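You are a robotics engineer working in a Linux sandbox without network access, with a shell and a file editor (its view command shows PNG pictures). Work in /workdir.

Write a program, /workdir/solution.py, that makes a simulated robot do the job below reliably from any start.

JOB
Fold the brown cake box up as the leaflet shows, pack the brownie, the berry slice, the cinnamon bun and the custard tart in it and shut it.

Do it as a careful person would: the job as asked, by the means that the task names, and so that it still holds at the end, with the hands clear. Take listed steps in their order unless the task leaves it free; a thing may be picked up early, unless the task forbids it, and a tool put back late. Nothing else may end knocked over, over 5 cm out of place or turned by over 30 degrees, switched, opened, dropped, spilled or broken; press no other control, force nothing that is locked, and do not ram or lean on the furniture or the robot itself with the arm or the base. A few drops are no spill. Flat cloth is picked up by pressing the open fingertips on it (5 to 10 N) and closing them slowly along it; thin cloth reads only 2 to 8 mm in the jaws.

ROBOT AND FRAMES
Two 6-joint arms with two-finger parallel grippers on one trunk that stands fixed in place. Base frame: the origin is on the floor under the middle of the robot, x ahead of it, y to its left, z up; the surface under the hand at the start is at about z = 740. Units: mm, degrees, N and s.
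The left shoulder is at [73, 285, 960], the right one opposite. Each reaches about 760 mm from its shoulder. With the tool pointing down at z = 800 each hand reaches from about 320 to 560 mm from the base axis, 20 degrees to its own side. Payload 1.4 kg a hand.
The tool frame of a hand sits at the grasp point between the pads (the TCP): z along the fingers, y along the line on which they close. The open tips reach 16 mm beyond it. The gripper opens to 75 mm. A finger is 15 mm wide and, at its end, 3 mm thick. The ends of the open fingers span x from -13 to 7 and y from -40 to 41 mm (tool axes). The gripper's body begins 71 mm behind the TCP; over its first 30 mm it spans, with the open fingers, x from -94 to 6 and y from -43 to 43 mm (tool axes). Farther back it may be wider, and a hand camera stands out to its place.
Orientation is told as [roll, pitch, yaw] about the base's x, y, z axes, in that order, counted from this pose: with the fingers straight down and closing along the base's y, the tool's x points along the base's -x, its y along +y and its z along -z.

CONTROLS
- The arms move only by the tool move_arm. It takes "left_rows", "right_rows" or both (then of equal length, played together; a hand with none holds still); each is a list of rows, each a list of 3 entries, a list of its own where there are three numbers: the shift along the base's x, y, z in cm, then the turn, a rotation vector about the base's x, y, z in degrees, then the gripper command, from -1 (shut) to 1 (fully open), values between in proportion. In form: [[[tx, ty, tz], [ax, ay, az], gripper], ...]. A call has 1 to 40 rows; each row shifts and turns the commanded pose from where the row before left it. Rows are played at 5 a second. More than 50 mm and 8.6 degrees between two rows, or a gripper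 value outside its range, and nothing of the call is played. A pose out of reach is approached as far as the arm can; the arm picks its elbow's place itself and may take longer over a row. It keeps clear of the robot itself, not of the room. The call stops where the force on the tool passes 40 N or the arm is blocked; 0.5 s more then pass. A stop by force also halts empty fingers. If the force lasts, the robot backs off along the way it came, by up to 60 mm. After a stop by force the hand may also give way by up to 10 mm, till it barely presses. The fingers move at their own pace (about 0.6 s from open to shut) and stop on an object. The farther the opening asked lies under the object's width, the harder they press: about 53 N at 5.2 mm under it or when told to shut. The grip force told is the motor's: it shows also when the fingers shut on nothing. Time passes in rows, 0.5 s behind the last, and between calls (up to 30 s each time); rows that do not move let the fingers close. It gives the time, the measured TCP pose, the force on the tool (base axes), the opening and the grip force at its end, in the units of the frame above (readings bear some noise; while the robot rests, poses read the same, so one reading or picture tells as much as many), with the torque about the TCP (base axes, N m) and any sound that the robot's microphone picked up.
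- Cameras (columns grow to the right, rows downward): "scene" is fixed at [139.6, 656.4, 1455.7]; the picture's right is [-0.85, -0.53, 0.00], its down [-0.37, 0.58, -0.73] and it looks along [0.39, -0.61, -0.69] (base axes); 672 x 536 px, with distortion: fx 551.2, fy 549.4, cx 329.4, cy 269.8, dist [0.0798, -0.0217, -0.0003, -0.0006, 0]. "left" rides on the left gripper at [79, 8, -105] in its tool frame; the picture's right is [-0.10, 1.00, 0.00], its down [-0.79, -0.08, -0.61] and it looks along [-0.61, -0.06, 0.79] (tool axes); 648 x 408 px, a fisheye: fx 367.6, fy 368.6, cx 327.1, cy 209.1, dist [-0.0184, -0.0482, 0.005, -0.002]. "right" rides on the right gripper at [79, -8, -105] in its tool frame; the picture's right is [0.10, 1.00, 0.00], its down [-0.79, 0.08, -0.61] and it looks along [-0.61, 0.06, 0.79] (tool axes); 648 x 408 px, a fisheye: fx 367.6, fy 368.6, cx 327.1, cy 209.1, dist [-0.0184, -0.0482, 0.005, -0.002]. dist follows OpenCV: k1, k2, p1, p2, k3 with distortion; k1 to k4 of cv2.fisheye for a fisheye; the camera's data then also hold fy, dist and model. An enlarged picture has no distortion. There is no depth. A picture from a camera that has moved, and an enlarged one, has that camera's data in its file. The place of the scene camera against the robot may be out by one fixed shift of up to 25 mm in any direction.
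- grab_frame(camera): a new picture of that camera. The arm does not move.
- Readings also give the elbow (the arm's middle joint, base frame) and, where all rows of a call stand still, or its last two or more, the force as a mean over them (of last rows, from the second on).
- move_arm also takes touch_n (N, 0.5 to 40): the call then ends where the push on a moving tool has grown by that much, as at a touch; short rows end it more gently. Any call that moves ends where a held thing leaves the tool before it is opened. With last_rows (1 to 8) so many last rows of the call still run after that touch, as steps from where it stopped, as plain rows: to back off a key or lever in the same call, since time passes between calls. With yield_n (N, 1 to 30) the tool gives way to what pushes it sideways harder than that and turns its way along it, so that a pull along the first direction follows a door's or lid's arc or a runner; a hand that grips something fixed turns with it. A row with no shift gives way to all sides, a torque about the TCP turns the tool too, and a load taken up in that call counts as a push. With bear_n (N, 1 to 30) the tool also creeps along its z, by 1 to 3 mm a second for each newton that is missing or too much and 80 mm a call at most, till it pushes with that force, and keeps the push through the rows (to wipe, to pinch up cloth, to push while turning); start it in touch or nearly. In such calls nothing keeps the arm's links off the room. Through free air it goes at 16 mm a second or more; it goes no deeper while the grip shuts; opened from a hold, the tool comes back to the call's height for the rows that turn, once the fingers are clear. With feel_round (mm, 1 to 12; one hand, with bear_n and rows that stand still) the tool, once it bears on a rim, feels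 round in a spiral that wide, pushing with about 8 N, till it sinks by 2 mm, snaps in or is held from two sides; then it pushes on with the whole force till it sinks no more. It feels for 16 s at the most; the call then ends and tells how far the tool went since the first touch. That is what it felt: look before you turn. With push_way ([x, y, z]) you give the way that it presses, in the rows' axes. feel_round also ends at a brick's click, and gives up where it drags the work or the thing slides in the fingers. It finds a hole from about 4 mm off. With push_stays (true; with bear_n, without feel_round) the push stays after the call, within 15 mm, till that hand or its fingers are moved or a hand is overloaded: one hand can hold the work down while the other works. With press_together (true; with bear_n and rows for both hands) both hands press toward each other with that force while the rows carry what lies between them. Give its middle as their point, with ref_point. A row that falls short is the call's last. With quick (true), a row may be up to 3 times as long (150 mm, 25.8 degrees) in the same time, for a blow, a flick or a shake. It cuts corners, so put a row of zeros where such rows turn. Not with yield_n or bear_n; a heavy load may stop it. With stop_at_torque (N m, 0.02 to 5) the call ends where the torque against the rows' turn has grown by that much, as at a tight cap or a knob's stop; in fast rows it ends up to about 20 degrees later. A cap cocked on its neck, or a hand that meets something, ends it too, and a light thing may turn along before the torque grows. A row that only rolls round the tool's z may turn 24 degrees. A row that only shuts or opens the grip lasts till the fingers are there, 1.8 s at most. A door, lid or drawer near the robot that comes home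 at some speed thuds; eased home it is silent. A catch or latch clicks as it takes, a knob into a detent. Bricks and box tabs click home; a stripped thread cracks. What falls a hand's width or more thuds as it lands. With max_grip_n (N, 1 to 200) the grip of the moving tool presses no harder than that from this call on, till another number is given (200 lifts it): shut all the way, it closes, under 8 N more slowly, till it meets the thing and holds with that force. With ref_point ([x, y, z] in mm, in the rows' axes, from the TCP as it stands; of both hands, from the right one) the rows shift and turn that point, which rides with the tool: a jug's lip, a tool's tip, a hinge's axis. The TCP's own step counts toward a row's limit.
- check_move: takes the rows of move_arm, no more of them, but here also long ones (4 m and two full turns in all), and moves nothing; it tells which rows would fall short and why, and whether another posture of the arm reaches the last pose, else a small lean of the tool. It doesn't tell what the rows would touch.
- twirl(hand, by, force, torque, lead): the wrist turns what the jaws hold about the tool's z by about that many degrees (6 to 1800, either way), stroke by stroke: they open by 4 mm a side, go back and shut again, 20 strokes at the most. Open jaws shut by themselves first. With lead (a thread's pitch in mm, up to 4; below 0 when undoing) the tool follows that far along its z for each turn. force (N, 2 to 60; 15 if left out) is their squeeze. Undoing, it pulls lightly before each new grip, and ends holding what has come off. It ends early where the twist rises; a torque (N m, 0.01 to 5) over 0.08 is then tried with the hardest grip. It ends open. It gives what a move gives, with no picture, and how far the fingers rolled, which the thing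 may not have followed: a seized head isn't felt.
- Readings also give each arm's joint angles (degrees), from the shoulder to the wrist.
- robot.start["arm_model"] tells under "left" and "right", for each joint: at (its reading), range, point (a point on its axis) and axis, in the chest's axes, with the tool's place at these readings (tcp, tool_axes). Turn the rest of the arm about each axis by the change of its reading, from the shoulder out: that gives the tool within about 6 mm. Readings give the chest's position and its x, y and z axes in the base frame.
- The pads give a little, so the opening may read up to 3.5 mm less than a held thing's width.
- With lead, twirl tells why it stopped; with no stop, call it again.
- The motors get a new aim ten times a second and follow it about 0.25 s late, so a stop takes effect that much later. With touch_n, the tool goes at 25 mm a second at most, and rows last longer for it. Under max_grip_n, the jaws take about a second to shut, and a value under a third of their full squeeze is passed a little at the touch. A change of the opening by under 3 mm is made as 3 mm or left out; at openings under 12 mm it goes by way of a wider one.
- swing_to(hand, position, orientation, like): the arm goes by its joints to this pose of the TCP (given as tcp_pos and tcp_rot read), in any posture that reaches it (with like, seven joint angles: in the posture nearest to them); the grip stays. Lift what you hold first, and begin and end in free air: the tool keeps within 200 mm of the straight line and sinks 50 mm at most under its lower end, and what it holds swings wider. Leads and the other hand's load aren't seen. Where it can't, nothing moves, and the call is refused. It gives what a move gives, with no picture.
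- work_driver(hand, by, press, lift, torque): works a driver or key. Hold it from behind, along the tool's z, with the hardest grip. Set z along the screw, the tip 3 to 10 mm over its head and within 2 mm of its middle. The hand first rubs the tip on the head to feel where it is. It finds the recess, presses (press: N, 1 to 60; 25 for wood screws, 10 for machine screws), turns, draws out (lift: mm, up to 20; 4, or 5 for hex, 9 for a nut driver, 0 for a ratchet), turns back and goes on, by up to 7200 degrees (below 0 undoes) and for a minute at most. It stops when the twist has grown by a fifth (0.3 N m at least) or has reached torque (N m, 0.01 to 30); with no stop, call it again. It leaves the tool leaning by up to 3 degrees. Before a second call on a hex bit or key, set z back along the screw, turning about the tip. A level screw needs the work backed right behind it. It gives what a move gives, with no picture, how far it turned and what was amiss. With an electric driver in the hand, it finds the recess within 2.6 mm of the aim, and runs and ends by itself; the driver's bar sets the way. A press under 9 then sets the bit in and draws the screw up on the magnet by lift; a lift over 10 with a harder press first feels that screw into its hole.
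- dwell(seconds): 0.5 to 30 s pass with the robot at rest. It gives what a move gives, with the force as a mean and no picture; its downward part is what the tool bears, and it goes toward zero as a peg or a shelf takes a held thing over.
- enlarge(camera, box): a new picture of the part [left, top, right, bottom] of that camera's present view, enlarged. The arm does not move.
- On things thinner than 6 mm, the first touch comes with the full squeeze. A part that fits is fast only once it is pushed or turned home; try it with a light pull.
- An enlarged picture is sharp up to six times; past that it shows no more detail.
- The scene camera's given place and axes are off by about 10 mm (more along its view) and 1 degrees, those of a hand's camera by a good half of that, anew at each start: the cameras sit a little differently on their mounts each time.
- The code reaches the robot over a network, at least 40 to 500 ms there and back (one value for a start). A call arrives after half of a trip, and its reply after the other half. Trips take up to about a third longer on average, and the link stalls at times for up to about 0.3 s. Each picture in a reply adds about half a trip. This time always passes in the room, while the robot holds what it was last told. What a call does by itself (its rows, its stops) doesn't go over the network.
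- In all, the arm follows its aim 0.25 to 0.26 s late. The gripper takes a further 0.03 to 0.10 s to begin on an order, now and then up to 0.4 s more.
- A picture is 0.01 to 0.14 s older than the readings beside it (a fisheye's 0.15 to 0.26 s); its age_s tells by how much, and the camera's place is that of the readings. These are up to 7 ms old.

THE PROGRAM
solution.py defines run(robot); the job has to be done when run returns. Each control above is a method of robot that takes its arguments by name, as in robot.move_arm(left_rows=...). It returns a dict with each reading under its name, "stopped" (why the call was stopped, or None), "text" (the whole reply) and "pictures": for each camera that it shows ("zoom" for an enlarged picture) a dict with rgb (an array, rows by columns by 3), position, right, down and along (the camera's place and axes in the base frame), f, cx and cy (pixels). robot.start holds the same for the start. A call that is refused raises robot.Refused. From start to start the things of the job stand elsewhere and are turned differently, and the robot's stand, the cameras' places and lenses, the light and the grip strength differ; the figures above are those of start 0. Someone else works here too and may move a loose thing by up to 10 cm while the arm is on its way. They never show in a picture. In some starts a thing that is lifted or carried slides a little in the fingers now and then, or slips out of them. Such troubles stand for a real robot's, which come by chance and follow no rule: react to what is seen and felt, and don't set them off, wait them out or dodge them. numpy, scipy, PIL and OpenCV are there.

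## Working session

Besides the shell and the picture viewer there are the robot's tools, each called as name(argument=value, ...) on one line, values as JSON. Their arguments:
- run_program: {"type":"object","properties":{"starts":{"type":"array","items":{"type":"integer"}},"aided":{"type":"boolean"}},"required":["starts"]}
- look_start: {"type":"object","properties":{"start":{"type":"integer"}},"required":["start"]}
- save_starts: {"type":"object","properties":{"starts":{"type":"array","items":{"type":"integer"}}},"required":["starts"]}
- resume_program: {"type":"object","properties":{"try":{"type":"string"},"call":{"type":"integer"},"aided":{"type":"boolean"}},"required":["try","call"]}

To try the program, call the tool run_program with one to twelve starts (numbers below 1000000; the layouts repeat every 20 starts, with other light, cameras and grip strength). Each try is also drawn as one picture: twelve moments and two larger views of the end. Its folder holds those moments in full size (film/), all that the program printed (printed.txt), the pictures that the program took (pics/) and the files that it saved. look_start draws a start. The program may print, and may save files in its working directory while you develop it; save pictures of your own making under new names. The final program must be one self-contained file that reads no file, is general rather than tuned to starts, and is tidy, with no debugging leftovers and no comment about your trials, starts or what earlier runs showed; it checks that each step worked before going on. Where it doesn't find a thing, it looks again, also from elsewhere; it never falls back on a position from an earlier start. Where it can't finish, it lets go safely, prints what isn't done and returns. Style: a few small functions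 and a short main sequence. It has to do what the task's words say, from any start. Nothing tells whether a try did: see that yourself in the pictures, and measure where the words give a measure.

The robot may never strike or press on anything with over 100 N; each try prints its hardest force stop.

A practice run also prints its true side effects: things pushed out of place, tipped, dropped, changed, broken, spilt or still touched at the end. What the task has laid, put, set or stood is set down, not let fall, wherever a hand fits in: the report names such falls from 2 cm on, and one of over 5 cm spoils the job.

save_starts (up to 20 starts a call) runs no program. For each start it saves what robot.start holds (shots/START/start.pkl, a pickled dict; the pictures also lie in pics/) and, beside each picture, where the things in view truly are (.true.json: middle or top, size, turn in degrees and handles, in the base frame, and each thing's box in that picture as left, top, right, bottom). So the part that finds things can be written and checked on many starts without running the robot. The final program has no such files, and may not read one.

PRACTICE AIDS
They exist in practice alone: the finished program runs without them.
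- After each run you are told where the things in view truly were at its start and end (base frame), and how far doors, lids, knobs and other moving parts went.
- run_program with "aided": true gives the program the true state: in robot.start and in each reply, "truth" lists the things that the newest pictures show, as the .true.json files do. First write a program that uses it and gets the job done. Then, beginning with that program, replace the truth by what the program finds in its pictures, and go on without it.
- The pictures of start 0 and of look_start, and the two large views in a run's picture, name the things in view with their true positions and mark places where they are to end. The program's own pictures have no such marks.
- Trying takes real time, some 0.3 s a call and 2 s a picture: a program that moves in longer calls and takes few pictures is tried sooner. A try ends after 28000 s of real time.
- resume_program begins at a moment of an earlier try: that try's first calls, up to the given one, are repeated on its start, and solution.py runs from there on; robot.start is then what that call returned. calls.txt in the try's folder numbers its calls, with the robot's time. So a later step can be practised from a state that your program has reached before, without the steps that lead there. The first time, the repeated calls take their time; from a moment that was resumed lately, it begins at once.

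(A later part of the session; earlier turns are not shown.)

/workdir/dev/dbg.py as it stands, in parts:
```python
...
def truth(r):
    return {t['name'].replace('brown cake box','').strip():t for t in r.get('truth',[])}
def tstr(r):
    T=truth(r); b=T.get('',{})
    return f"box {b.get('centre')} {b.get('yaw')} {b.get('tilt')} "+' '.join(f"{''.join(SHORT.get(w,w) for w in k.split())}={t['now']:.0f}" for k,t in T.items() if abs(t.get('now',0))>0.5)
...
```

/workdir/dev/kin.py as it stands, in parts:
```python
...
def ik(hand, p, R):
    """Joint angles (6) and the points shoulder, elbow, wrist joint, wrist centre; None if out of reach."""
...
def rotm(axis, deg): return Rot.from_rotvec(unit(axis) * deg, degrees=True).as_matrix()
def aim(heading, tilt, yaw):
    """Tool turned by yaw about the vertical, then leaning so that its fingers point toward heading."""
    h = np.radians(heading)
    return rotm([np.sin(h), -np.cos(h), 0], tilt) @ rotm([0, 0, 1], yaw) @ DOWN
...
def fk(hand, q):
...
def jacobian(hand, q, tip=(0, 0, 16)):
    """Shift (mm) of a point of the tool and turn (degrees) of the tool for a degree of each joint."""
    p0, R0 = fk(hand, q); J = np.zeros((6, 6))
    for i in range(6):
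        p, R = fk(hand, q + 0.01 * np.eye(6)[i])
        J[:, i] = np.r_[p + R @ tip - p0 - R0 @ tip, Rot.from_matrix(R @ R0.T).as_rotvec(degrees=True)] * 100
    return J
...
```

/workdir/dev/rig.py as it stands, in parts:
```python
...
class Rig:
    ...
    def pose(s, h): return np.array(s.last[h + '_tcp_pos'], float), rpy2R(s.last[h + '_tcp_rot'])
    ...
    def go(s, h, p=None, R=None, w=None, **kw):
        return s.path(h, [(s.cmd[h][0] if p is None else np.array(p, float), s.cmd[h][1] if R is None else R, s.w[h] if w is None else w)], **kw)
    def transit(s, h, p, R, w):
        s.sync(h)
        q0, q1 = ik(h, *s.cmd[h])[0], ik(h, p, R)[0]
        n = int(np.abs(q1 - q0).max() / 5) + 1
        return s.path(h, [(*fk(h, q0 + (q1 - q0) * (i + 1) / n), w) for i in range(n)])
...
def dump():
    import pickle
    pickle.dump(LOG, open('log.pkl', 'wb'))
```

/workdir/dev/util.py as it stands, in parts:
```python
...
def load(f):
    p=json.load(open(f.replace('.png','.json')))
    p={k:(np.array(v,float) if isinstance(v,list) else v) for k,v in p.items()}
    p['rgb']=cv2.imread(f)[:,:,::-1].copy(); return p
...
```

View /workdir/tmp/a.png

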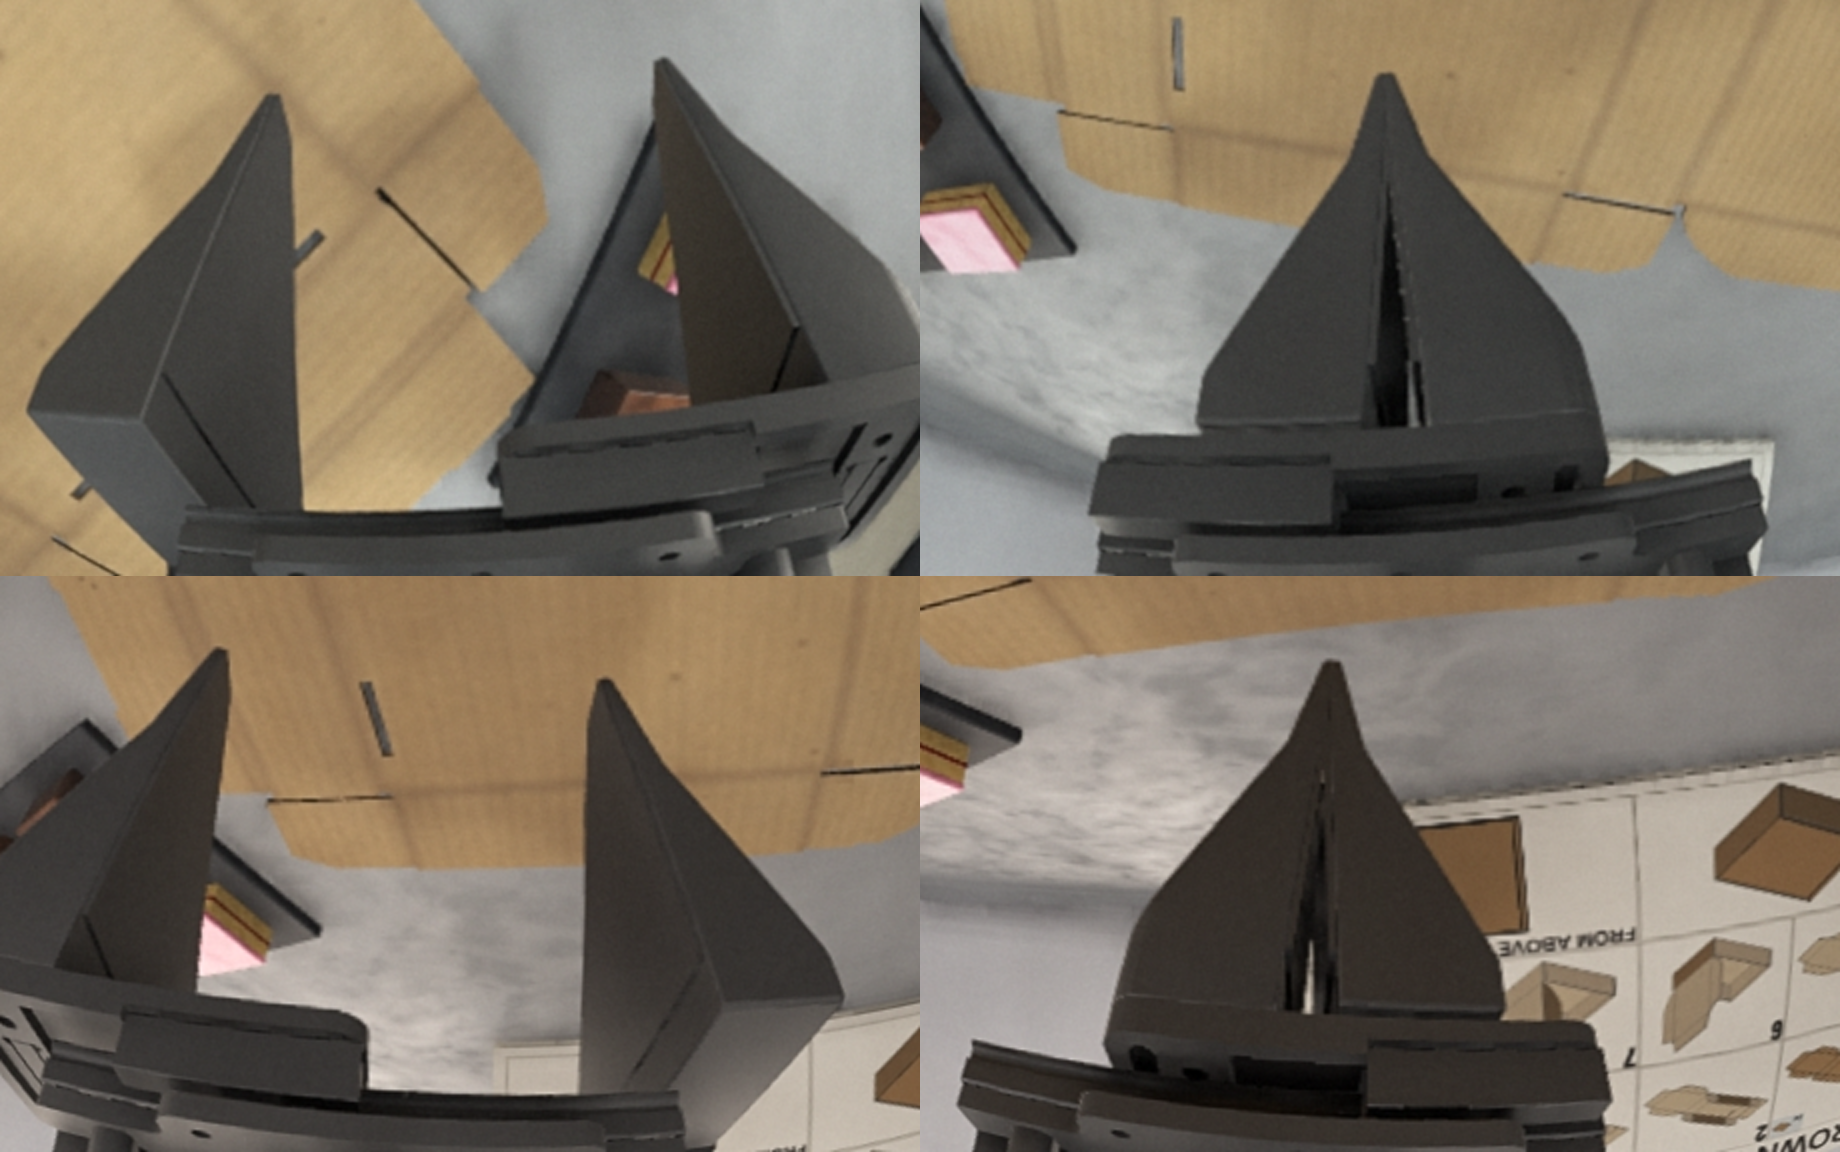

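```bash
cd /workdir; ls; ls dev runs; cat dev/base.py dev/kin.py
```

```text
dev
pics
runs
shots
solution.py
start0
tmp
dev:
base.py
dbg.py
e1.py
e2.py
e3.py
e4.py
kin.py
model.py
mont.py
rig.py
util.py

runs:
002_start0
003_start2
004_start1
005_start1
006_start3
007_start3
008_start3
009_start3
010_start8
011_start10
012_start1
012_start21
import numpy as np, cv2, time
from scipy.spatial.transform import Rotation as Rot
DOWN = np.diag([-1.0, 1.0, -1.0])
def rpy2R(rpy): return Rot.from_euler('xyz', rpy, degrees=True).as_matrix() @ DOWN
def R2rpy(R): return Rot.from_matrix(R @ DOWN).as_euler('xyz', degrees=True)
def project(pic, P):
    q = (np.atleast_2d(P) - pic['position']) @ np.array([pic['right'], pic['down'], pic['along']]).T
    x, y = q[:, 0] / q[:, 2], q[:, 1] / q[:, 2]
    d = pic.get('dist')
    if pic.get('model') == 'fisheye':
        r = np.hypot(q[:, 0], q[:, 1]) + 1e-9
        t = np.arctan2(r, q[:, 2])
        td = t * (1 + d[0] * t**2 + d[1] * t**4 + d[2] * t**6 + d[3] * t**8)
        x, y = td * q[:, 0] / r, td * q[:, 1] / r
    elif d is not None:
        r2 = x * x + y * y
        k = 1 + d[0] * r2 + d[1] * r2**2 + d[4] * r2**3
        x, y = x * k + 2 * d[2] * x * y + d[3] * (r2 + 2 * x * x), y * k + d[2] * (r2 + 2 * y * y) + 2 * d[3] * x * y
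    return np.c_[pic['f'] * x + pic['cx'], pic.get('fy', pic['f']) * y + pic['cy']]
SIDE = {'left': 1, 'right': -1}
Q_LO = np.array([-148, -88, 2, -88, 2, -118.0]); Q_HI = np.array([173, 118, 175, 88, 178, 118.0])
def ik(hand, p, R):
    """Joint angles (6) and the points shoulder, elbow, wrist joint, wrist centre; None if out of reach."""
    s = SIDE[hand]; base = np.array([60.0, 300.0 * s, 960.0])
    W = p + R @ [-44.0, 0, -166.3]
    az = np.arctan2(W[1] - base[1], W[0] - base[0])
    e = np.array([np.cos(az), np.sin(az), 0]); n = np.array([-e[1], e[0], 0]); z = R[:, 2]
    pitch = np.arctan2(-z[2], z @ e); d = np.cos(pitch) * e + [0, 0, -np.sin(pitch)]
    b = np.arcsin(np.clip(z @ n, -1, 1))
    J = W - 74 * d; S = base + 20 * e
    r, h = (J - S) @ e, J[2] - S[2]; L1, L2, D = 264.0, np.hypot(245, 60), np.hypot(r, h)
    if D > L1 + L2 - 1: return None
    a1 = np.arctan2(h, r) + np.arccos((L1**2 + D**2 - L2**2) / (2 * L1 * D))
    E = S + L1 * (np.cos(a1) * e + [0, 0, np.sin(a1)])
    a2 = np.arctan2((J - E)[2], (J - E) @ e) - np.arctan2(60, 245)
    up = np.cross(d, n); y0 = np.cos(b) * n - np.sin(b) * d
    roll = np.arctan2(R[:, 1] @ up, R[:, 1] @ y0)
    q = np.degrees([-s * az, np.pi / 2 - a1, a1 - a2, pitch + a2, np.pi / 2 + s * b, -s * roll])
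    return q, np.array([S, E, J, W])
def margin(hand,p,R):
    r=ik(hand,p,R)
    return -99 if r is None else min((r[0]-Q_LO).min(),(Q_HI-r[0]).min())
def unit(v): return np.asarray(v, float) / np.linalg.norm(v)
def rotm(axis, deg): return Rot.from_rotvec(unit(axis) * deg, degrees=True).as_matrix()
def aim(heading, tilt, yaw):
    """Tool turned by yaw about the vertical, then leaning so that its fingers point toward heading."""
    h = np.radians(heading)
    return rotm([np.sin(h), -np.cos(h), 0], tilt) @ rotm([0, 0, 1], yaw) @ DOWN
def hand_balls(hand, w):
    b = []
    for s in (-1, 1):
        y = s * w / 2
        b += [[0, y + s * 1.5, 12, 5], [-6, y + s * 2.5, 0, 9], [-8, y + s * 4, -18, 12], [-6, y + s * 9, -40, 14], [-30, y + s * 7, -38, 13],
              [-8, y + s * 11, -60, 16], [-38, y + s * 10, -60, 15], [-70, y + s * 8, -64, 14]]
        b += [[x, s * 28, -88, 24] for x in (-12, -45, -78)]
    b += [[-44, 0, z, 33] for z in (-115, -145, -170)] + [[-88, 0, -115, 22], [79, 8 * SIDE[hand], -108, 22], [45, 0, -125, 12], [12, 0, -135, 12]]
    return np.array(b, float)
def balls(hand, p, R, w=0):
    r = ik(hand, p, R)
    if r is None: return None
    S, E, J, W = r[1]; b = hand_balls(hand, w); b[:, :3] = b[:, :3] @ R.T + p
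    d = unit(W - J); n = unit(np.cross([0, 0, 1], E + J - 2 * S)); up = np.cross(d, n)
    arm = [[*(W + 45 * up), 36], [*(W + 25 * up - 35 * d), 34], [*J, 40]] + [[*(E + (J - E) * t), 42] for t in (0, .2, .4, .6, .8)] + [[*(S + (E - S) * t), 42] for t in (.3, .55, .8)]
    return np.vstack([b, arm])
def gap(a, b):
    return (np.linalg.norm(a[:, None, :3] - b[None, :, :3], axis=2) - a[:, None, 3] - b[None, :, 3]).min()
def fk(hand, q):
    s = SIDE[hand]; q = np.radians(q); up = np.array([0, 0, 1.0])
    e = np.array([np.cos(q[0]), -s * np.sin(q[0]), 0]); n = np.cross(up, e)
    way = lambda a: np.cos(a) * e + np.sin(a) * up
    a1 = np.pi / 2 - q[1]; a2 = a1 - q[2]; d = way(a2 - q[3]); b = s * (q[4] - np.pi / 2)
    W = np.array([60.0, 300.0 * s, 960.0]) + 20 * e + 264 * way(a1) + 245 * way(a2) + 60 * way(a2 + np.pi / 2) + 74 * d
    z = np.cos(b) * d + np.sin(b) * n
    y = np.cos(q[5]) * (np.cos(b) * n - np.sin(b) * d) - s * np.sin(q[5]) * np.cross(d, n)
    R = np.column_stack([np.cross(y, z), y, z])
    return W + R @ [44.0, 0, 166.3], R
def box_gap(b, lo, hi):
    return (np.linalg.norm(np.maximum(0, np.maximum(np.array(lo) - b[:, :3], b[:, :3] - hi)), axis=1) - b[:, 3]).min()
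def chest_gap(b): return box_gap(b[:-3], [-100, -440, 780], [160, 440, 838])
def jacobian(hand, q, tip=(0, 0, 16)):
    """Shift (mm) of a point of the tool and turn (degrees) of the tool for a degree of each joint."""
    p0, R0 = fk(hand, q); J = np.zeros((6, 6))
    for i in range(6):
        p, R = fk(hand, q + 0.01 * np.eye(6)[i])
        J[:, i] = np.r_[p + R @ tip - p0 - R0 @ tip, Rot.from_matrix(R @ R0.T).as_rotvec(degrees=True)] * 100
    return J
def joints(reply, hand): return np.delete(np.array(reply[hand + '_joint angles'], float), 2)
```

```bash
cd /workdir; cat dev/rig.py dev/dbg.py dev/model.py dev/util.py dev/e2.py dev/mont.py
```

```text
LOG = []
class Rig:
    def __init__(s, robot):
        s.r = robot; s.last = robot.start; s.cmd = {}; s.w = {h: 75.0 for h in SIDE}
        for h in SIDE: s.sync(h); s.w[h] = float(np.clip(s.last[h + '_width'], 0, 75))
    def pose(s, h): return np.array(s.last[h + '_tcp_pos'], float), rpy2R(s.last[h + '_tcp_rot'])
    def sync(s, h): s.cmd[h] = s.pose(h)
    def rows(s, h, way, step, turn):
        (p0, R0), w0, out = s.cmd[h], s.w[h], []
        for p, R, w in way:
            rv = Rot.from_matrix(R @ R0.T).as_rotvec(degrees=True)
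            n = int(max(1, np.ceil(np.linalg.norm(p - p0) / step), np.ceil(np.linalg.norm(rv) / turn)))
            out += [[((p - p0) / n / 10).tolist(), (rv / n).tolist(), float(np.clip(w / 37.5 - 1, -1, 1))]] * n
            p0, R0, w0 = p, R, w
        s.cmd[h], s.w[h] = (p0, R0), w0
        return out
    def call(s, hands, **kw):
        s.last = s.r.move_arm(**kw)
        LOG.append({'cmd': {h: s.cmd[h] for h in SIDE}, 'kw': {k: v for k, v in kw.items() if 'rows' not in k}, 'hands': hands, 'r': {k: v for k, v in s.last.items() if k != 'pictures'}})
        odd = [l[:200] for l in s.last['text'].split('\n') if not l.startswith(('left_', 'right_', 'chest', 'clock', 'stops so')) and 'joints allow' not in l]
        if odd and not ('touch_n' in kw and len(odd) == 1 and s.last['stopped']): print('  !', odd)
        if s.last['stopped'] or 'out of reach' in s.last['text']:
            for h in hands: s.sync(h)
            return False
        return True
    def path(s, h, way, step=40, turn=8, hold=0, **kw):
        rows = s.rows(h, way, step, turn); rows += [[[0, 0, 0], [0, 0, 0], rows[-1][2]]] * hold
        return all(s.call([h], **{h + '_rows': rows[i:i + 40]}, **kw) for i in range(0, len(rows), 40))
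    def go(s, h, p=None, R=None, w=None, **kw):
        return s.path(h, [(s.cmd[h][0] if p is None else np.array(p, float), s.cmd[h][1] if R is None else R, s.w[h] if w is None else w)], **kw)
    def transit(s, h, p, R, w):
        s.sync(h)
        q0, q1 = ik(h, *s.cmd[h])[0], ik(h, p, R)[0]
        n = int(np.abs(q1 - q0).max() / 5) + 1
        return s.path(h, [(*fk(h, q0 + (q1 - q0) * (i + 1) / n), w) for i in range(n)])
    def bear(s, h, force, n=8):
        s.call([h], **{h + '_rows': [[[0, 0, 0], [0, 0, 0], s.w[h] / 37.5 - 1]] * n}, bear_n=force, push_stays=True, push_way=[0, 0, -1])
    def look(s, cam):
        r = s.r.grab_frame(camera=cam); pic = r['pictures'][cam]
        LOG.append({'pic': pic, 'cam': cam, 'r': {k: v for k, v in s.last.items() if k != 'pictures'}, 'truth': r.get('truth')})
        return pic
def dump():
    import pickle
    pickle.dump(LOG, open('log.pkl', 'wb'))
SHORT={'left':'L','right':'R','front':'f','back':'b','ear':'e','side':'s','wall':'w','inner':'i','top':'t','lid':'l','wing':'W'}
def truth(r):
    return {t['name'].replace('brown cake box','').strip():t for t in r.get('truth',[])}
def tstr(r):
    T=truth(r); b=T.get('',{})
    return f"box {b.get('centre')} {b.get('yaw')} {b.get('tilt')} "+' '.join(f"{''.join(SHORT.get(w,w) for w in k.split())}={t['now']:.0f}" for k,t in T.items() if abs(t.get('now',0))>0.5)
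def say(r,h):
    print(h[0],r['clock'],np.round(r[h+'_tcp_pos'],1),np.round(r[h+'_tcp_rot']),'F',np.round(r[h+'_ft_force']),'w',r[h+'_width'],[l[:110] for l in r['text'].split('\n') if not l.startswith(('left_','right_','chest','clock')) and 'joints allow' not in l] or '',tstr(r))
def sync(rig,h):
    rig.cmd[h][0]=np.array(rig.last[h+'_tcp_pos'],float)
# name: (parent, point on the crease, crease axis, outline); in the flat blank's frame, z = 0 on the table
def _blank():
    def both(half): return half + [(-u, v) for u, v in half[::-1]]
    parts = {'base': (None, None, None, both([(86.5, -91.5), (86.5, 91.5)])),
             'front': ('base', (0, -91.5), (-1, 0), both([(87.9, -142.5), (87.9, -91.5)])),
             'top': ('front', (0, -142.5), (-1, 0), both([(83.7, -149.5), (83.7, -142.5)])),
             'inner': ('top', (0, -149.5), (-1, 0), both([(30.2, -197.1), (32.1, -199.9), (63.3, -199.9), (64.8, -197.1), (80.9, -197.1), (83.5, -149.5)])),
             'back': ('base', (0, 91.5), (1, 0), both([(86.6, 91.5), (86.6, 142.8)])),
             'lid': ('back', (0, 142.8), (1, 0), both([(82.8, 142.8), (82.8, 315.8)])),
             'tuck': ('lid', (0, 315.8), (1, 0), both([(77.3, 315.8), (65.9, 358.5)]))}
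    for n, s in (('L', -1), ('R', 1)):
        flip = lambda pts, t=1: [(s * u, t * v) for u, v in pts][::s * t]
        parts['side' + n] = ('base', (s * 86.5, 0), (0, -s), flip([(86.5, -88.3), (137.7, -88.3), (137.7, 88.3), (86.5, 88.3)]))
        ear = [(90, 88.3), (135.8, 88.3), (135.8, 127.3), (125.4, 147), (90, 147)]
        parts['earF' + n] = ('side' + n, (0, -88.3), (-1, 0), flip(ear, -1))
        parts['earB' + n] = ('side' + n, (0, 88.3), (1, 0), flip(ear))
        parts['wing' + n] = ('lid', (s * 82.3, 0), (0, -s), flip([(82.8, 148.9), (91.7, 151), (100.7, 156.6), (108.6, 166.7), (125.5, 196.6), (125.5, 292.4), (82.8, 309.1)]))
    return parts
PARTS = _blank()
def frames(ang):
    """Rotation and shift that take each panel from the flat blank to its place at these crease angles."""
    out = {}
    for n, (parent, at, axis, _) in PARTS.items():
        if parent is None: out[n] = (np.eye(3), np.zeros(3)); continue
        R0, t0 = out[parent]; R = rotm([*axis, 0], ang.get(n, 0.0)); at = np.array([*at, 1.5])
        out[n] = (R0 @ R, R0 @ (at - R @ at) + t0)
    return out
def on(ang, name, pts):
    R, t = frames(ang)[name]
    return np.asarray(pts, float) @ R.T + t
import json,numpy as np,cv2,pickle,os
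_d=os.path.dirname(os.path.abspath(__file__))
for _f in ('base','kin','model'): exec(open(f'{_d}/{_f}.py').read())
np.set_printoptions(precision=1,suppress=True,linewidth=160)
def load(f):
    p=json.load(open(f.replace('.png','.json')))
    p={k:(np.array(v,float) if isinstance(v,list) else v) for k,v in p.items()}
    p['rgb']=cv2.imread(f)[:,:,::-1].copy(); return p
def save(f,rgb): cv2.imwrite(f,np.ascontiguousarray(rgb[:,:,::-1]))
def start(i):
    s=pickle.load(open(f'{_d}/../shots/{i}/start.pkl','rb')); th={}
    for c in('scene','left','right'):
        for x in json.load(open(f'{_d}/../shots/{i}/pics/000_{c}.true.json'))['things']: th[x['name'].replace('brown cake box','').strip()]=x
    return s,th
def sheet(ims,cols,f,scale=1):
    ims=[cv2.resize(i,None,fx=scale,fy=scale,interpolation=cv2.INTER_AREA) if scale!=1 else i for i in ims]
    h=max(i.shape[0] for i in ims);w=max(i.shape[1] for i in ims)
    W=np.full((h*((len(ims)+cols-1)//cols),w*cols,3),255,np.uint8)
    for k,i in enumerate(ims): W[k//cols*h:k//cols*h+i.shape[0],k%cols*w:k%cols*w+i.shape[1]]=i if i.ndim==3 else i[...,None]
    save(f,W)
def wire(pic,c,Rb,ang={},col=(0,255,255),im=None):
    im=pic['rgb'].copy() if im is None else im
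    for n,(R,t) in frames(ang).items():
        o=np.array(PARTS[n][3],float); o=np.vstack([np.linspace(a,b,6) for a,b in zip(o,np.roll(o,-1,0))])
        P=(np.c_[o,np.full(len(o),3 if not ang else 1.5)]@R.T+t)@Rb.T+c
        cv2.polylines(im,[(project(pic,P)*8).astype(np.int32)],True,col,1,cv2.LINE_AA,3)
    return im
def setup(T):
    c=np.array(T['centre']);a=T['yaw'];c[2]=740
    Rb=rotm([0,0,1],a)
    return c,a,Rb,lambda u,v,z:c+Rb@[u,v,z]
def plan(T):
    c,a,Rb,B=setup(T)
    return (B(0,-70,3)-16*aim(60,40,-30)[:,2],aim(60,40,-30)),rotm(Rb@[0,1,0],10)@aim(a-90,0,a+90-180),70
def run(robot):
    rig=Rig(robot)
    T=truth(robot.start)['']
    c,a,Rb,B=setup(T); (ph,Rh),R,V=plan(T)
    w=30
    off=R@[0,w/2,16]; print(off@Rb)
    rig.transit('left',B(155,V,100)-off,R,w)
    rig.transit('right',ph+[0,0,80],Rh,0)
    rig.go('right',ph+[0,0,15])
    rig.bear('right',20); say(rig.last,'right'); print(rig.last['right_joint angles'],ik('right',*rig.pose('right'))[0])
    rig.go('left',B(155,V,20)-off)
    rig.go('left',B(155,V,-15)-off,touch_n=3,step=3)
    z=(rig.cmd['left'][0]+off)[2]-740+1; print(z)
    def go(u,dz,show=True):
        rig.go('left',B(u,V,z+dz)-off,step=5); r=rig.last; p,Rm=rig.pose('left'); p=(p+Rm@[0,w/2,16]-c)@Rb
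        if show: print((u,dz),np.round(p[[0,2]]-[0,z],1),np.round(r['left_ft_force']),np.round(r['left_tcp_rot']),tstr(r))
    robot.grab_frame(camera='left')
    for u,dz in ((140,0),(130,0),(122,0),(121,5),(120,11),(118,18),(112,24),(105,28),(135,10),(150,5)): go(u,dz)
    robot.grab_frame(camera='left')
    for u,dz in ((135,4),(110,20),(95,25),(140,20),(120,25),(80,30),(125,30),(65,30),(125,30),(50,30),(125,30)): go(u,dz)
    for k in (2,5,10): print(tstr(robot.dwell(seconds=k)))
    robot.grab_frame(camera='left')
import sys
from PIL import Image, ImageDraw
def mont(files,out,cols=3,w=660):
    ims=[Image.open(f).convert('RGB') for f in files]
    ims=[i.resize((w,int(i.size[1]*w/i.size[0])),Image.LANCZOS) for i in ims]
    h=max(i.size[1] for i in ims)
    W=Image.new('RGB',(cols*w,h*((len(ims)+cols-1)//cols)),'white')
    for j,i in enumerate(ims):
        ImageDraw.Draw(i).text((3,3),files[j].split('/')[-1],fill=(255,0,0)); W.paste(i,((j%cols)*w,(j//cols)*h))
    W.save(out)
if __name__=='__main__':
    mont(sys.argv[4:],sys.argv[1],int(sys.argv[2]),int(sys.argv[3]))
```

```bash
cd /workdir; ls start0/pics pics runs/011_start10 runs/011_start10/film tmp | head -150; python3 - <<'E'
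import json
d=json.load(open('shots/2/pics/000_scene.true.json'))
for t in d['things']: print(t)
print({k:v for k,v in d.items() if k!='things'})
E
```

```text
pics:

runs/011_start10:
calls.txt
film
film.png
pics
printed.txt
solution.py

runs/011_start10/film:
00_0s.png
01_6s.png
02_11s.png
03_23s.png
04_28s.png
05_34s.png
06_41s.png
07_47s.png
08_54s.png
09_65s.png
10_76s.png
11_76s.png

start0/pics:
000_left.json
000_left.png
000_right.json
000_right.png
000_scene.json
000_scene.png

tmp:
a.png
all0.png
all1.png
b.png
fitout.py
geo.py
kin0.py
leaf0.png
leaf1.png
maps.py
ortho.png
ortho.py
t.py
{'name': 'brown cake box', 'centre': [469.0, 113.0, 741.0], 'size': [173.0, 183.0, 3.0], 'yaw': 15.0, 'tilt': 0, 'foot_top_z': [740.0, 743.0], 'box': [255, 245, 389, 327]}
{'name': 'brownie', 'centre': [667.0, -244.0, 759.0], 'size': [52.0, 52.0, 22.0], 'yaw': 168.0, 'tilt': 0, 'foot_top_z': [748.0, 770.0], 'box': [458, 422, 507, 475]}
{'name': 'brown cake box inside', 'top': [469.0, 115.0, 743.0], 'size': [146.0, 146.0], 'yaw': 15.0}
{'name': 'berry slice', 'centre': [581.0, -222.0, 759.0], 'size': [46.0, 58.0, 22.0], 'yaw': 162.0, 'tilt': 0, 'foot_top_z': [748.0, 770.0], 'box': [382, 407, 431, 462]}
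{'name': 'cinnamon bun', 'centre': [690.0, -153.0, 761.0], 'size': [54.0, 54.0, 27.0], 'yaw': -175.0, 'tilt': 0, 'foot_top_z': [748.0, 775.0], 'box': [467, 376, 510, 413]}
{'name': 'custard tart', 'centre': [604.0, -132.0, 759.0], 'size': [54.0, 54.0, 22.0], 'yaw': 165.0, 'tilt': 0, 'foot_top_z': [748.0, 770.0], 'box': [398, 362, 441, 400]}
{'name': 'brown cake box left side', 'centre': [361.0, 84.0, 741.0], 'moves': 'turns', 'axis': [-0.26, 0.96, 0.0], 'pivot': [386.0, 90.0, 741.0], 'now': 0.0, 'shut_open': [90.0, 0.0], 'box': [225, 261, 276, 332]}
{'name': 'brown cake box left back ear', 'centre': [331.0, 196.0, 741.0], 'handles': [[335.0, 220.0, 741.0]], 'moves': 'turns', 'axis': [0.96, 0.26, 0.0], 'pivot': [337.0, 169.0, 741.0], 'now': 0.0, 'shut_open': [90.0, 0.0], 'box': [222, 242, 253, 265]}
{'name': 'brown cake box left front ear', 'centre': [392.0, -30.0, 741.0], 'handles': [[408.0, -49.0, 741.0]], 'moves': 'turns', 'axis': [-0.96, -0.26, 0.0], 'pivot': [384.0, -1.0, 741.0], 'now': -0.0, 'shut_open': [90.0, 0.0], 'box': [243, 326, 282, 357]}
{'name': 'brown cake box back wall', 'centre': [438.0, 226.0, 741.0], 'moves': 'turns', 'axis': [0.96, 0.26, 0.0], 'pivot': [445.0, 202.0, 741.0], 'now': -0.0, 'shut_open': [90.0, 0.0], 'box': [250, 229, 354, 259]}
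{'name': 'brown cake box left lid wing', 'centre': [310.0, 311.0, 741.0], 'handles': [[292.0, 318.0, 741.0]], 'moves': 'turns', 'axis': [-0.26, 0.96, 0.0], 'pivot': [330.0, 313.0, 741.0], 'now': 0.0, 'shut_open': [90.0, 0.0], 'box': [216, 199, 252, 243]}
{'name': 'brown cake box front wall', 'centre': [500.0, 0.0, 741.0], 'moves': 'turns', 'axis': [-0.96, -0.26, 0.0], 'pivot': [493.0, 25.0, 741.0], 'now': -0.0, 'shut_open': [90.0, 0.0], 'box': [277, 307, 401, 350]}
{'name': 'brown cake box wall top', 'centre': [508.0, -28.0, 741.0], 'moves': 'turns', 'axis': [-0.96, -0.26, 0.0], 'pivot': [507.0, -24.0, 741.0], 'now': -0.0, 'shut_open': [90.0, 0.0], 'box': [286, 328, 399, 351]}
{'name': 'brown cake box lid', 'centre': [409.0, 334.0, 741.0], 'moves': 'turns', 'axis': [0.96, 0.26, 0.0], 'pivot': [432.0, 251.0, 741.0], 'now': 0.0, 'shut_open': [90.0, 0.0], 'box': [236, 186, 343, 243]}
{'name': 'brown cake box inner wall', 'centre': [515.0, -55.0, 741.0], 'handles': [[520.0, -72.0, 741.0]], 'moves': 'turns', 'axis': [-0.96, -0.26, 0.0], 'pivot': [509.0, -31.0, 741.0], 'now': 0.0, 'shut_open': [90.0, 0.0], 'box': [287, 330, 410, 375]}
{'name': 'brown cake box right side', 'centre': [578.0, 143.0, 741.0], 'moves': 'turns', 'axis': [0.26, -0.96, 0.0], 'pivot': [553.0, 136.0, 741.0], 'now': 0.0, 'shut_open': [90.0, 0.0], 'box': [354, 242, 419, 307]}
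{'time_s': 0.0}
```

View /workdir/shots/2/pics/000_scene.png

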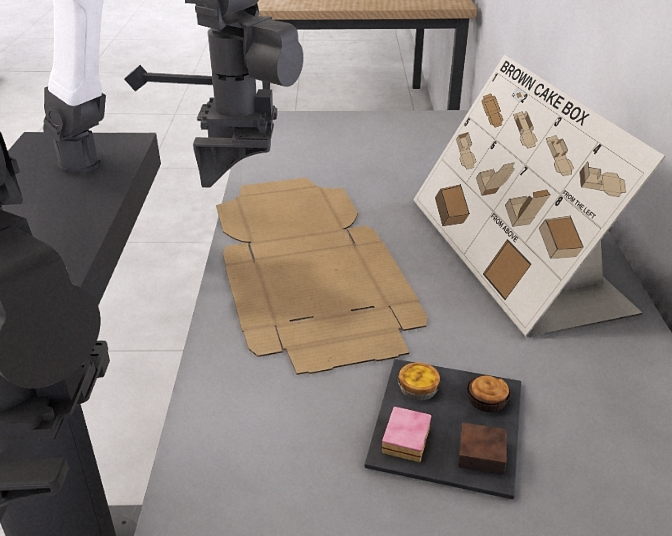

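View /workdir/tmp/leaf0.png

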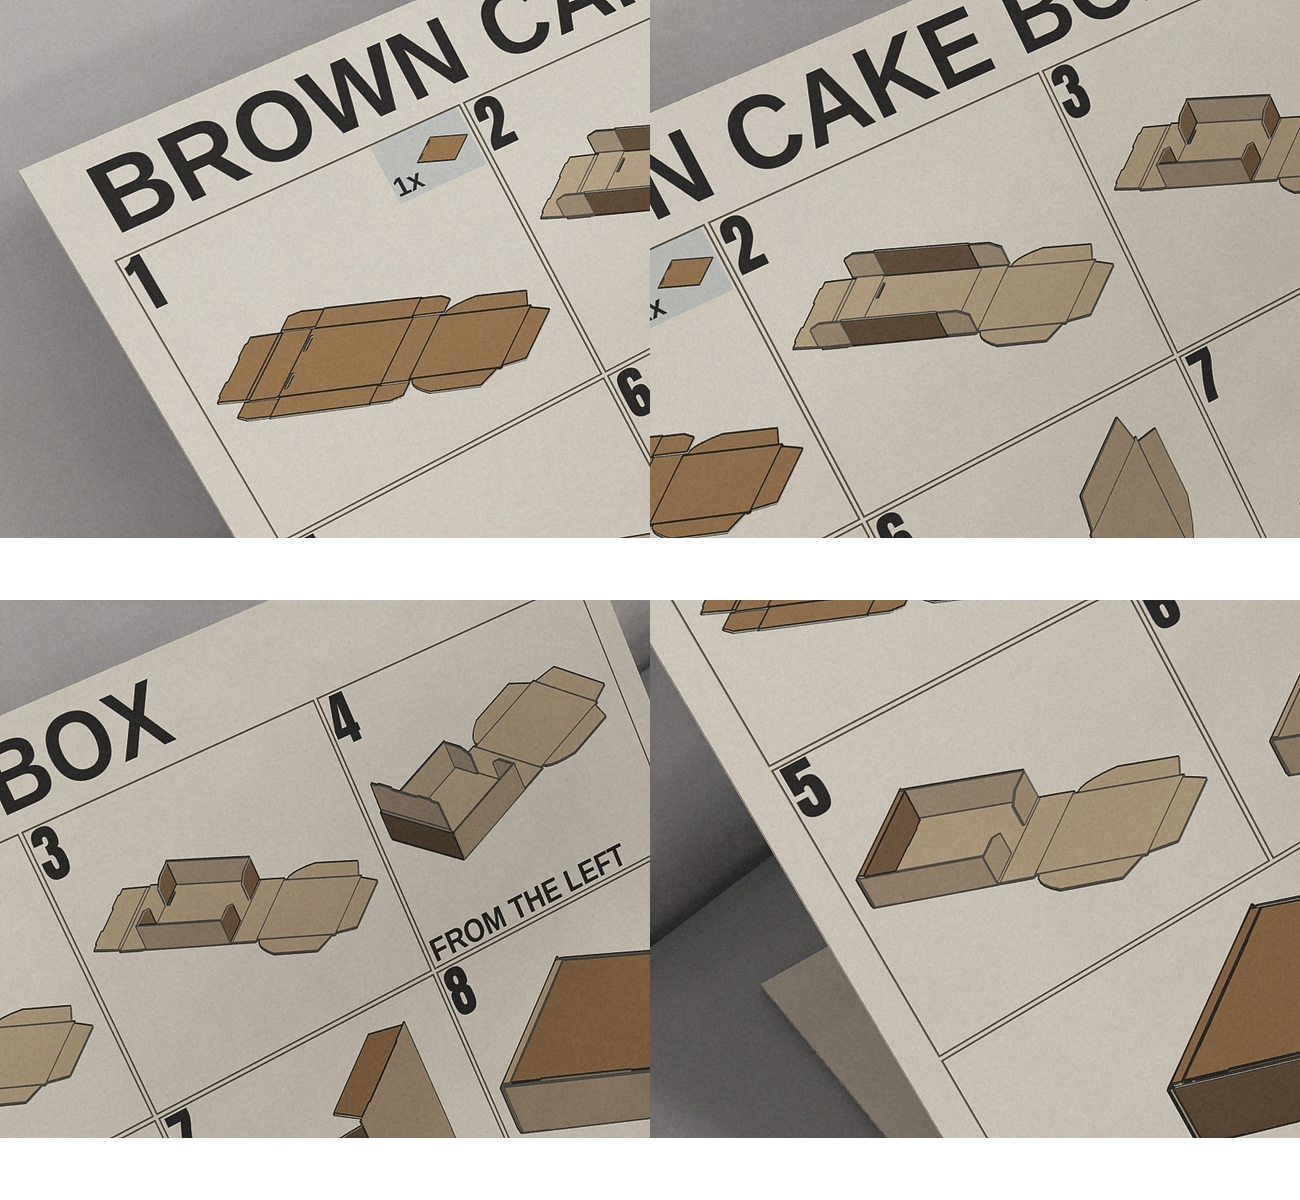

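View /workdir/runs/011_start10/film.png

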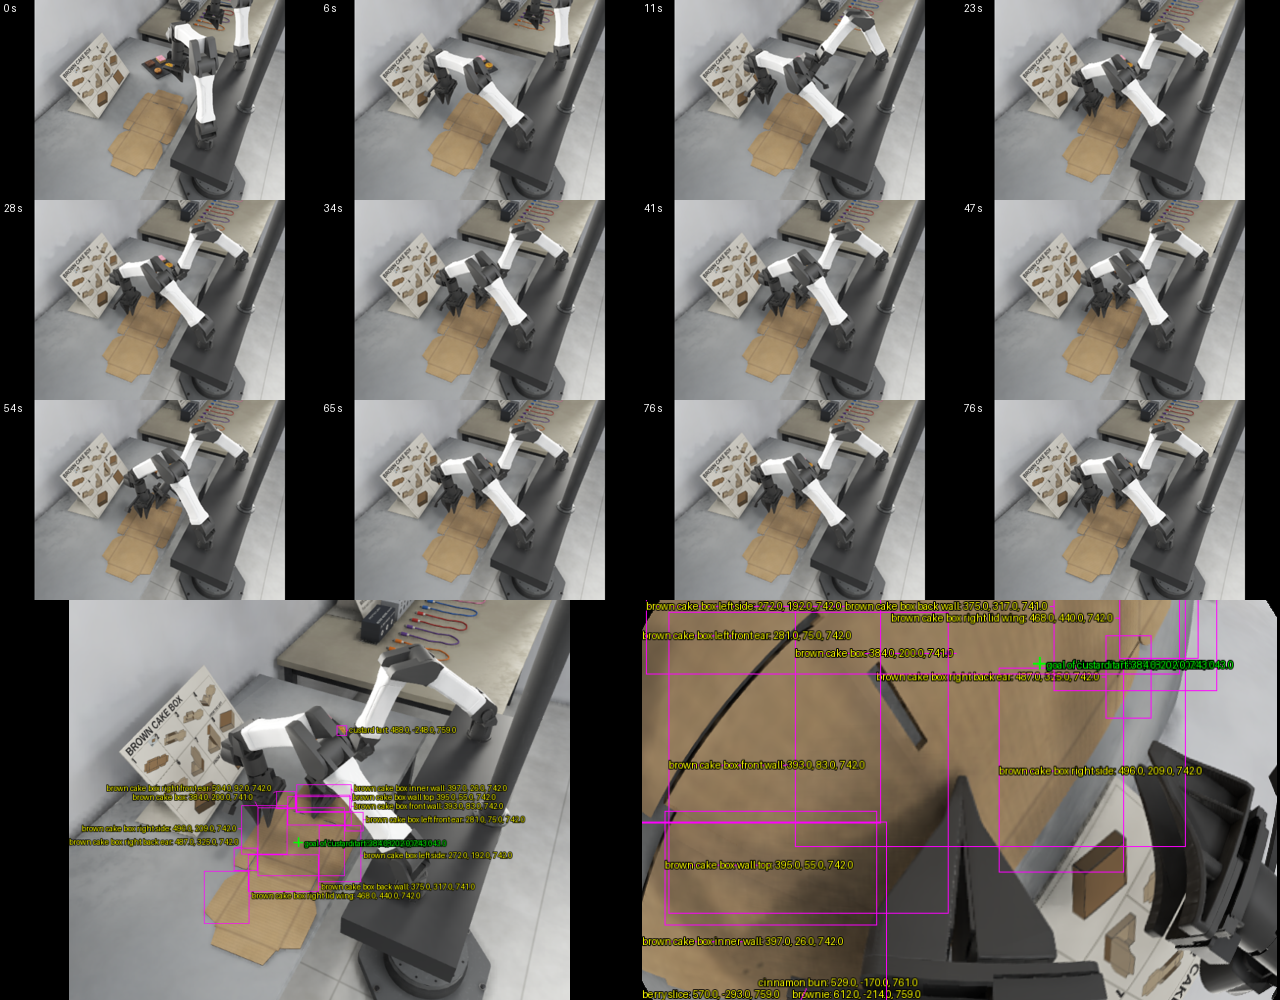

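```bash
cd /workdir; cat >> dev/kin.py <<'E'
STIFF = np.array([4, 6, 6, 0.35, 0.33, 0.2])
def pressing(hand, p, R, force, tip=(0, 0, 16)):
    """The pose to command so that the soft arm, held at (p, R), pushes with this force at that point of the tool."""
    q = ik(hand, p, R)[0]
    return fk(hand, q + np.degrees(jacobian(hand, q, tip)[:3].T @ np.asarray(force, float)) / 1000 / STIFF)
E
cat > dev/e5.py <<'E'
def run(robot):
    rig=Rig(robot); h='right'
    T=truth(robot.start)['']
    c=np.array(T['centre']);a=T['yaw'];c[2]=740
    Rb=rotm([0,0,1],a); B=lambda u,v,z:c+Rb@[u,v,z]
    e=Rb[:,0]; Z=np.array([0,0,1.0])
    R0=aim(0,0,a+90); sg=np.sign(R0[:,1]@e)
    Rt=lambda t:rotm(np.cross(e,Z),t)@R0
    def tips():
        p,R=rig.pose(h); w=rig.last[h+'_width']
        return [np.round(((p+R@[0,s*sg*w/2,16]-c)@Rb)[[0,2]],1) for s in (-1,1)], round(float(np.degrees(np.arcsin(sg*R[2,1]))),1)
    def put(which,u,z,t,w,F=(0,0,0),show=True,**kw):
        R=Rt(t); tip=np.array([0,which*sg*w/2,16]); p=B(u,0,z)-R@tip
        p,R=pressing(h,p,R,Rb@F,tip); rig.go(h,p,R,w,**kw); r=rig.last
        if show: print((which,u,round(z,1),t,w),*tips(),r[h+'_width'],r[h+'_gripper_force'],np.round(r[h+'_ft_force']),tstr(r))
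    rig.go('left',rig.cmd['left'][0]+[0,200,0])
    rig.transit(h,B(115,0,100),Rt(-8),72)
    robot.grab_frame(camera=h)
    put(1,152,15,-10,72)
    put(1,152,-8,-10,72,step=5); z=tips()[0][1][1]
    put(1,152,z+10,-10,72,show=False)
    put(-1,30,z+15,10,72,show=False)
    put(-1,30,z-5,10,72,step=5); zi=tips()[0][0][1]
    off=np.degrees((zi-3-z)/72); print('tilt off',off)
    put(-1,30,z+20,10,72,show=False)
    put(1,152,z+15,-10,72,show=False)
    t0=round(-3-off,1)
    put(1,152,z,t0-4,72,(0,0,-2),step=5)
    put(1,134,z,t0-4,72,(-2,0,-2),step=5)
    robot.grab_frame(camera=h)
    u=tips()[0][1][0]
    put(-1,u-72,zi,t0+.5,72,(0,0,-15))
    put(-1,u-66,zi,t0+.5,66,(0,0,-15),hold=2)
    robot.grab_frame(camera=h)
    for t,w in ((4,63),(10,60),(18,57),(25,54),(25,45),(15,30),(0,10),(0,0)):
        put(-1,u-max(w,53),zi,t,w,(0,0,-15 if w>40 else -4),hold=1)
        if w in (57,30,0): robot.grab_frame(camera=h)
    uc=tips()[0][0][0]
    for t in (0,15,30,45):
        put(0,uc+1.5,zi+3,t,0,hold=2)
        put(0,uc+1.5,zi+3,0,75,hold=2)
        robot.grab_frame(camera=h)
        print(tstr(robot.dwell(seconds=5)))
        put(0,uc+1.5,zi+3,0,0,hold=2,show=False)
    dump()
E
cat > dev/mk.sh <<'E'
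#!/bin/bash
cd /workdir/dev; cat base.py kin.py rig.py dbg.py "$@" > ../solution.py
E
chmod +x dev/mk.sh; dev/mk.sh e5.py
```

```text
(no output)
```

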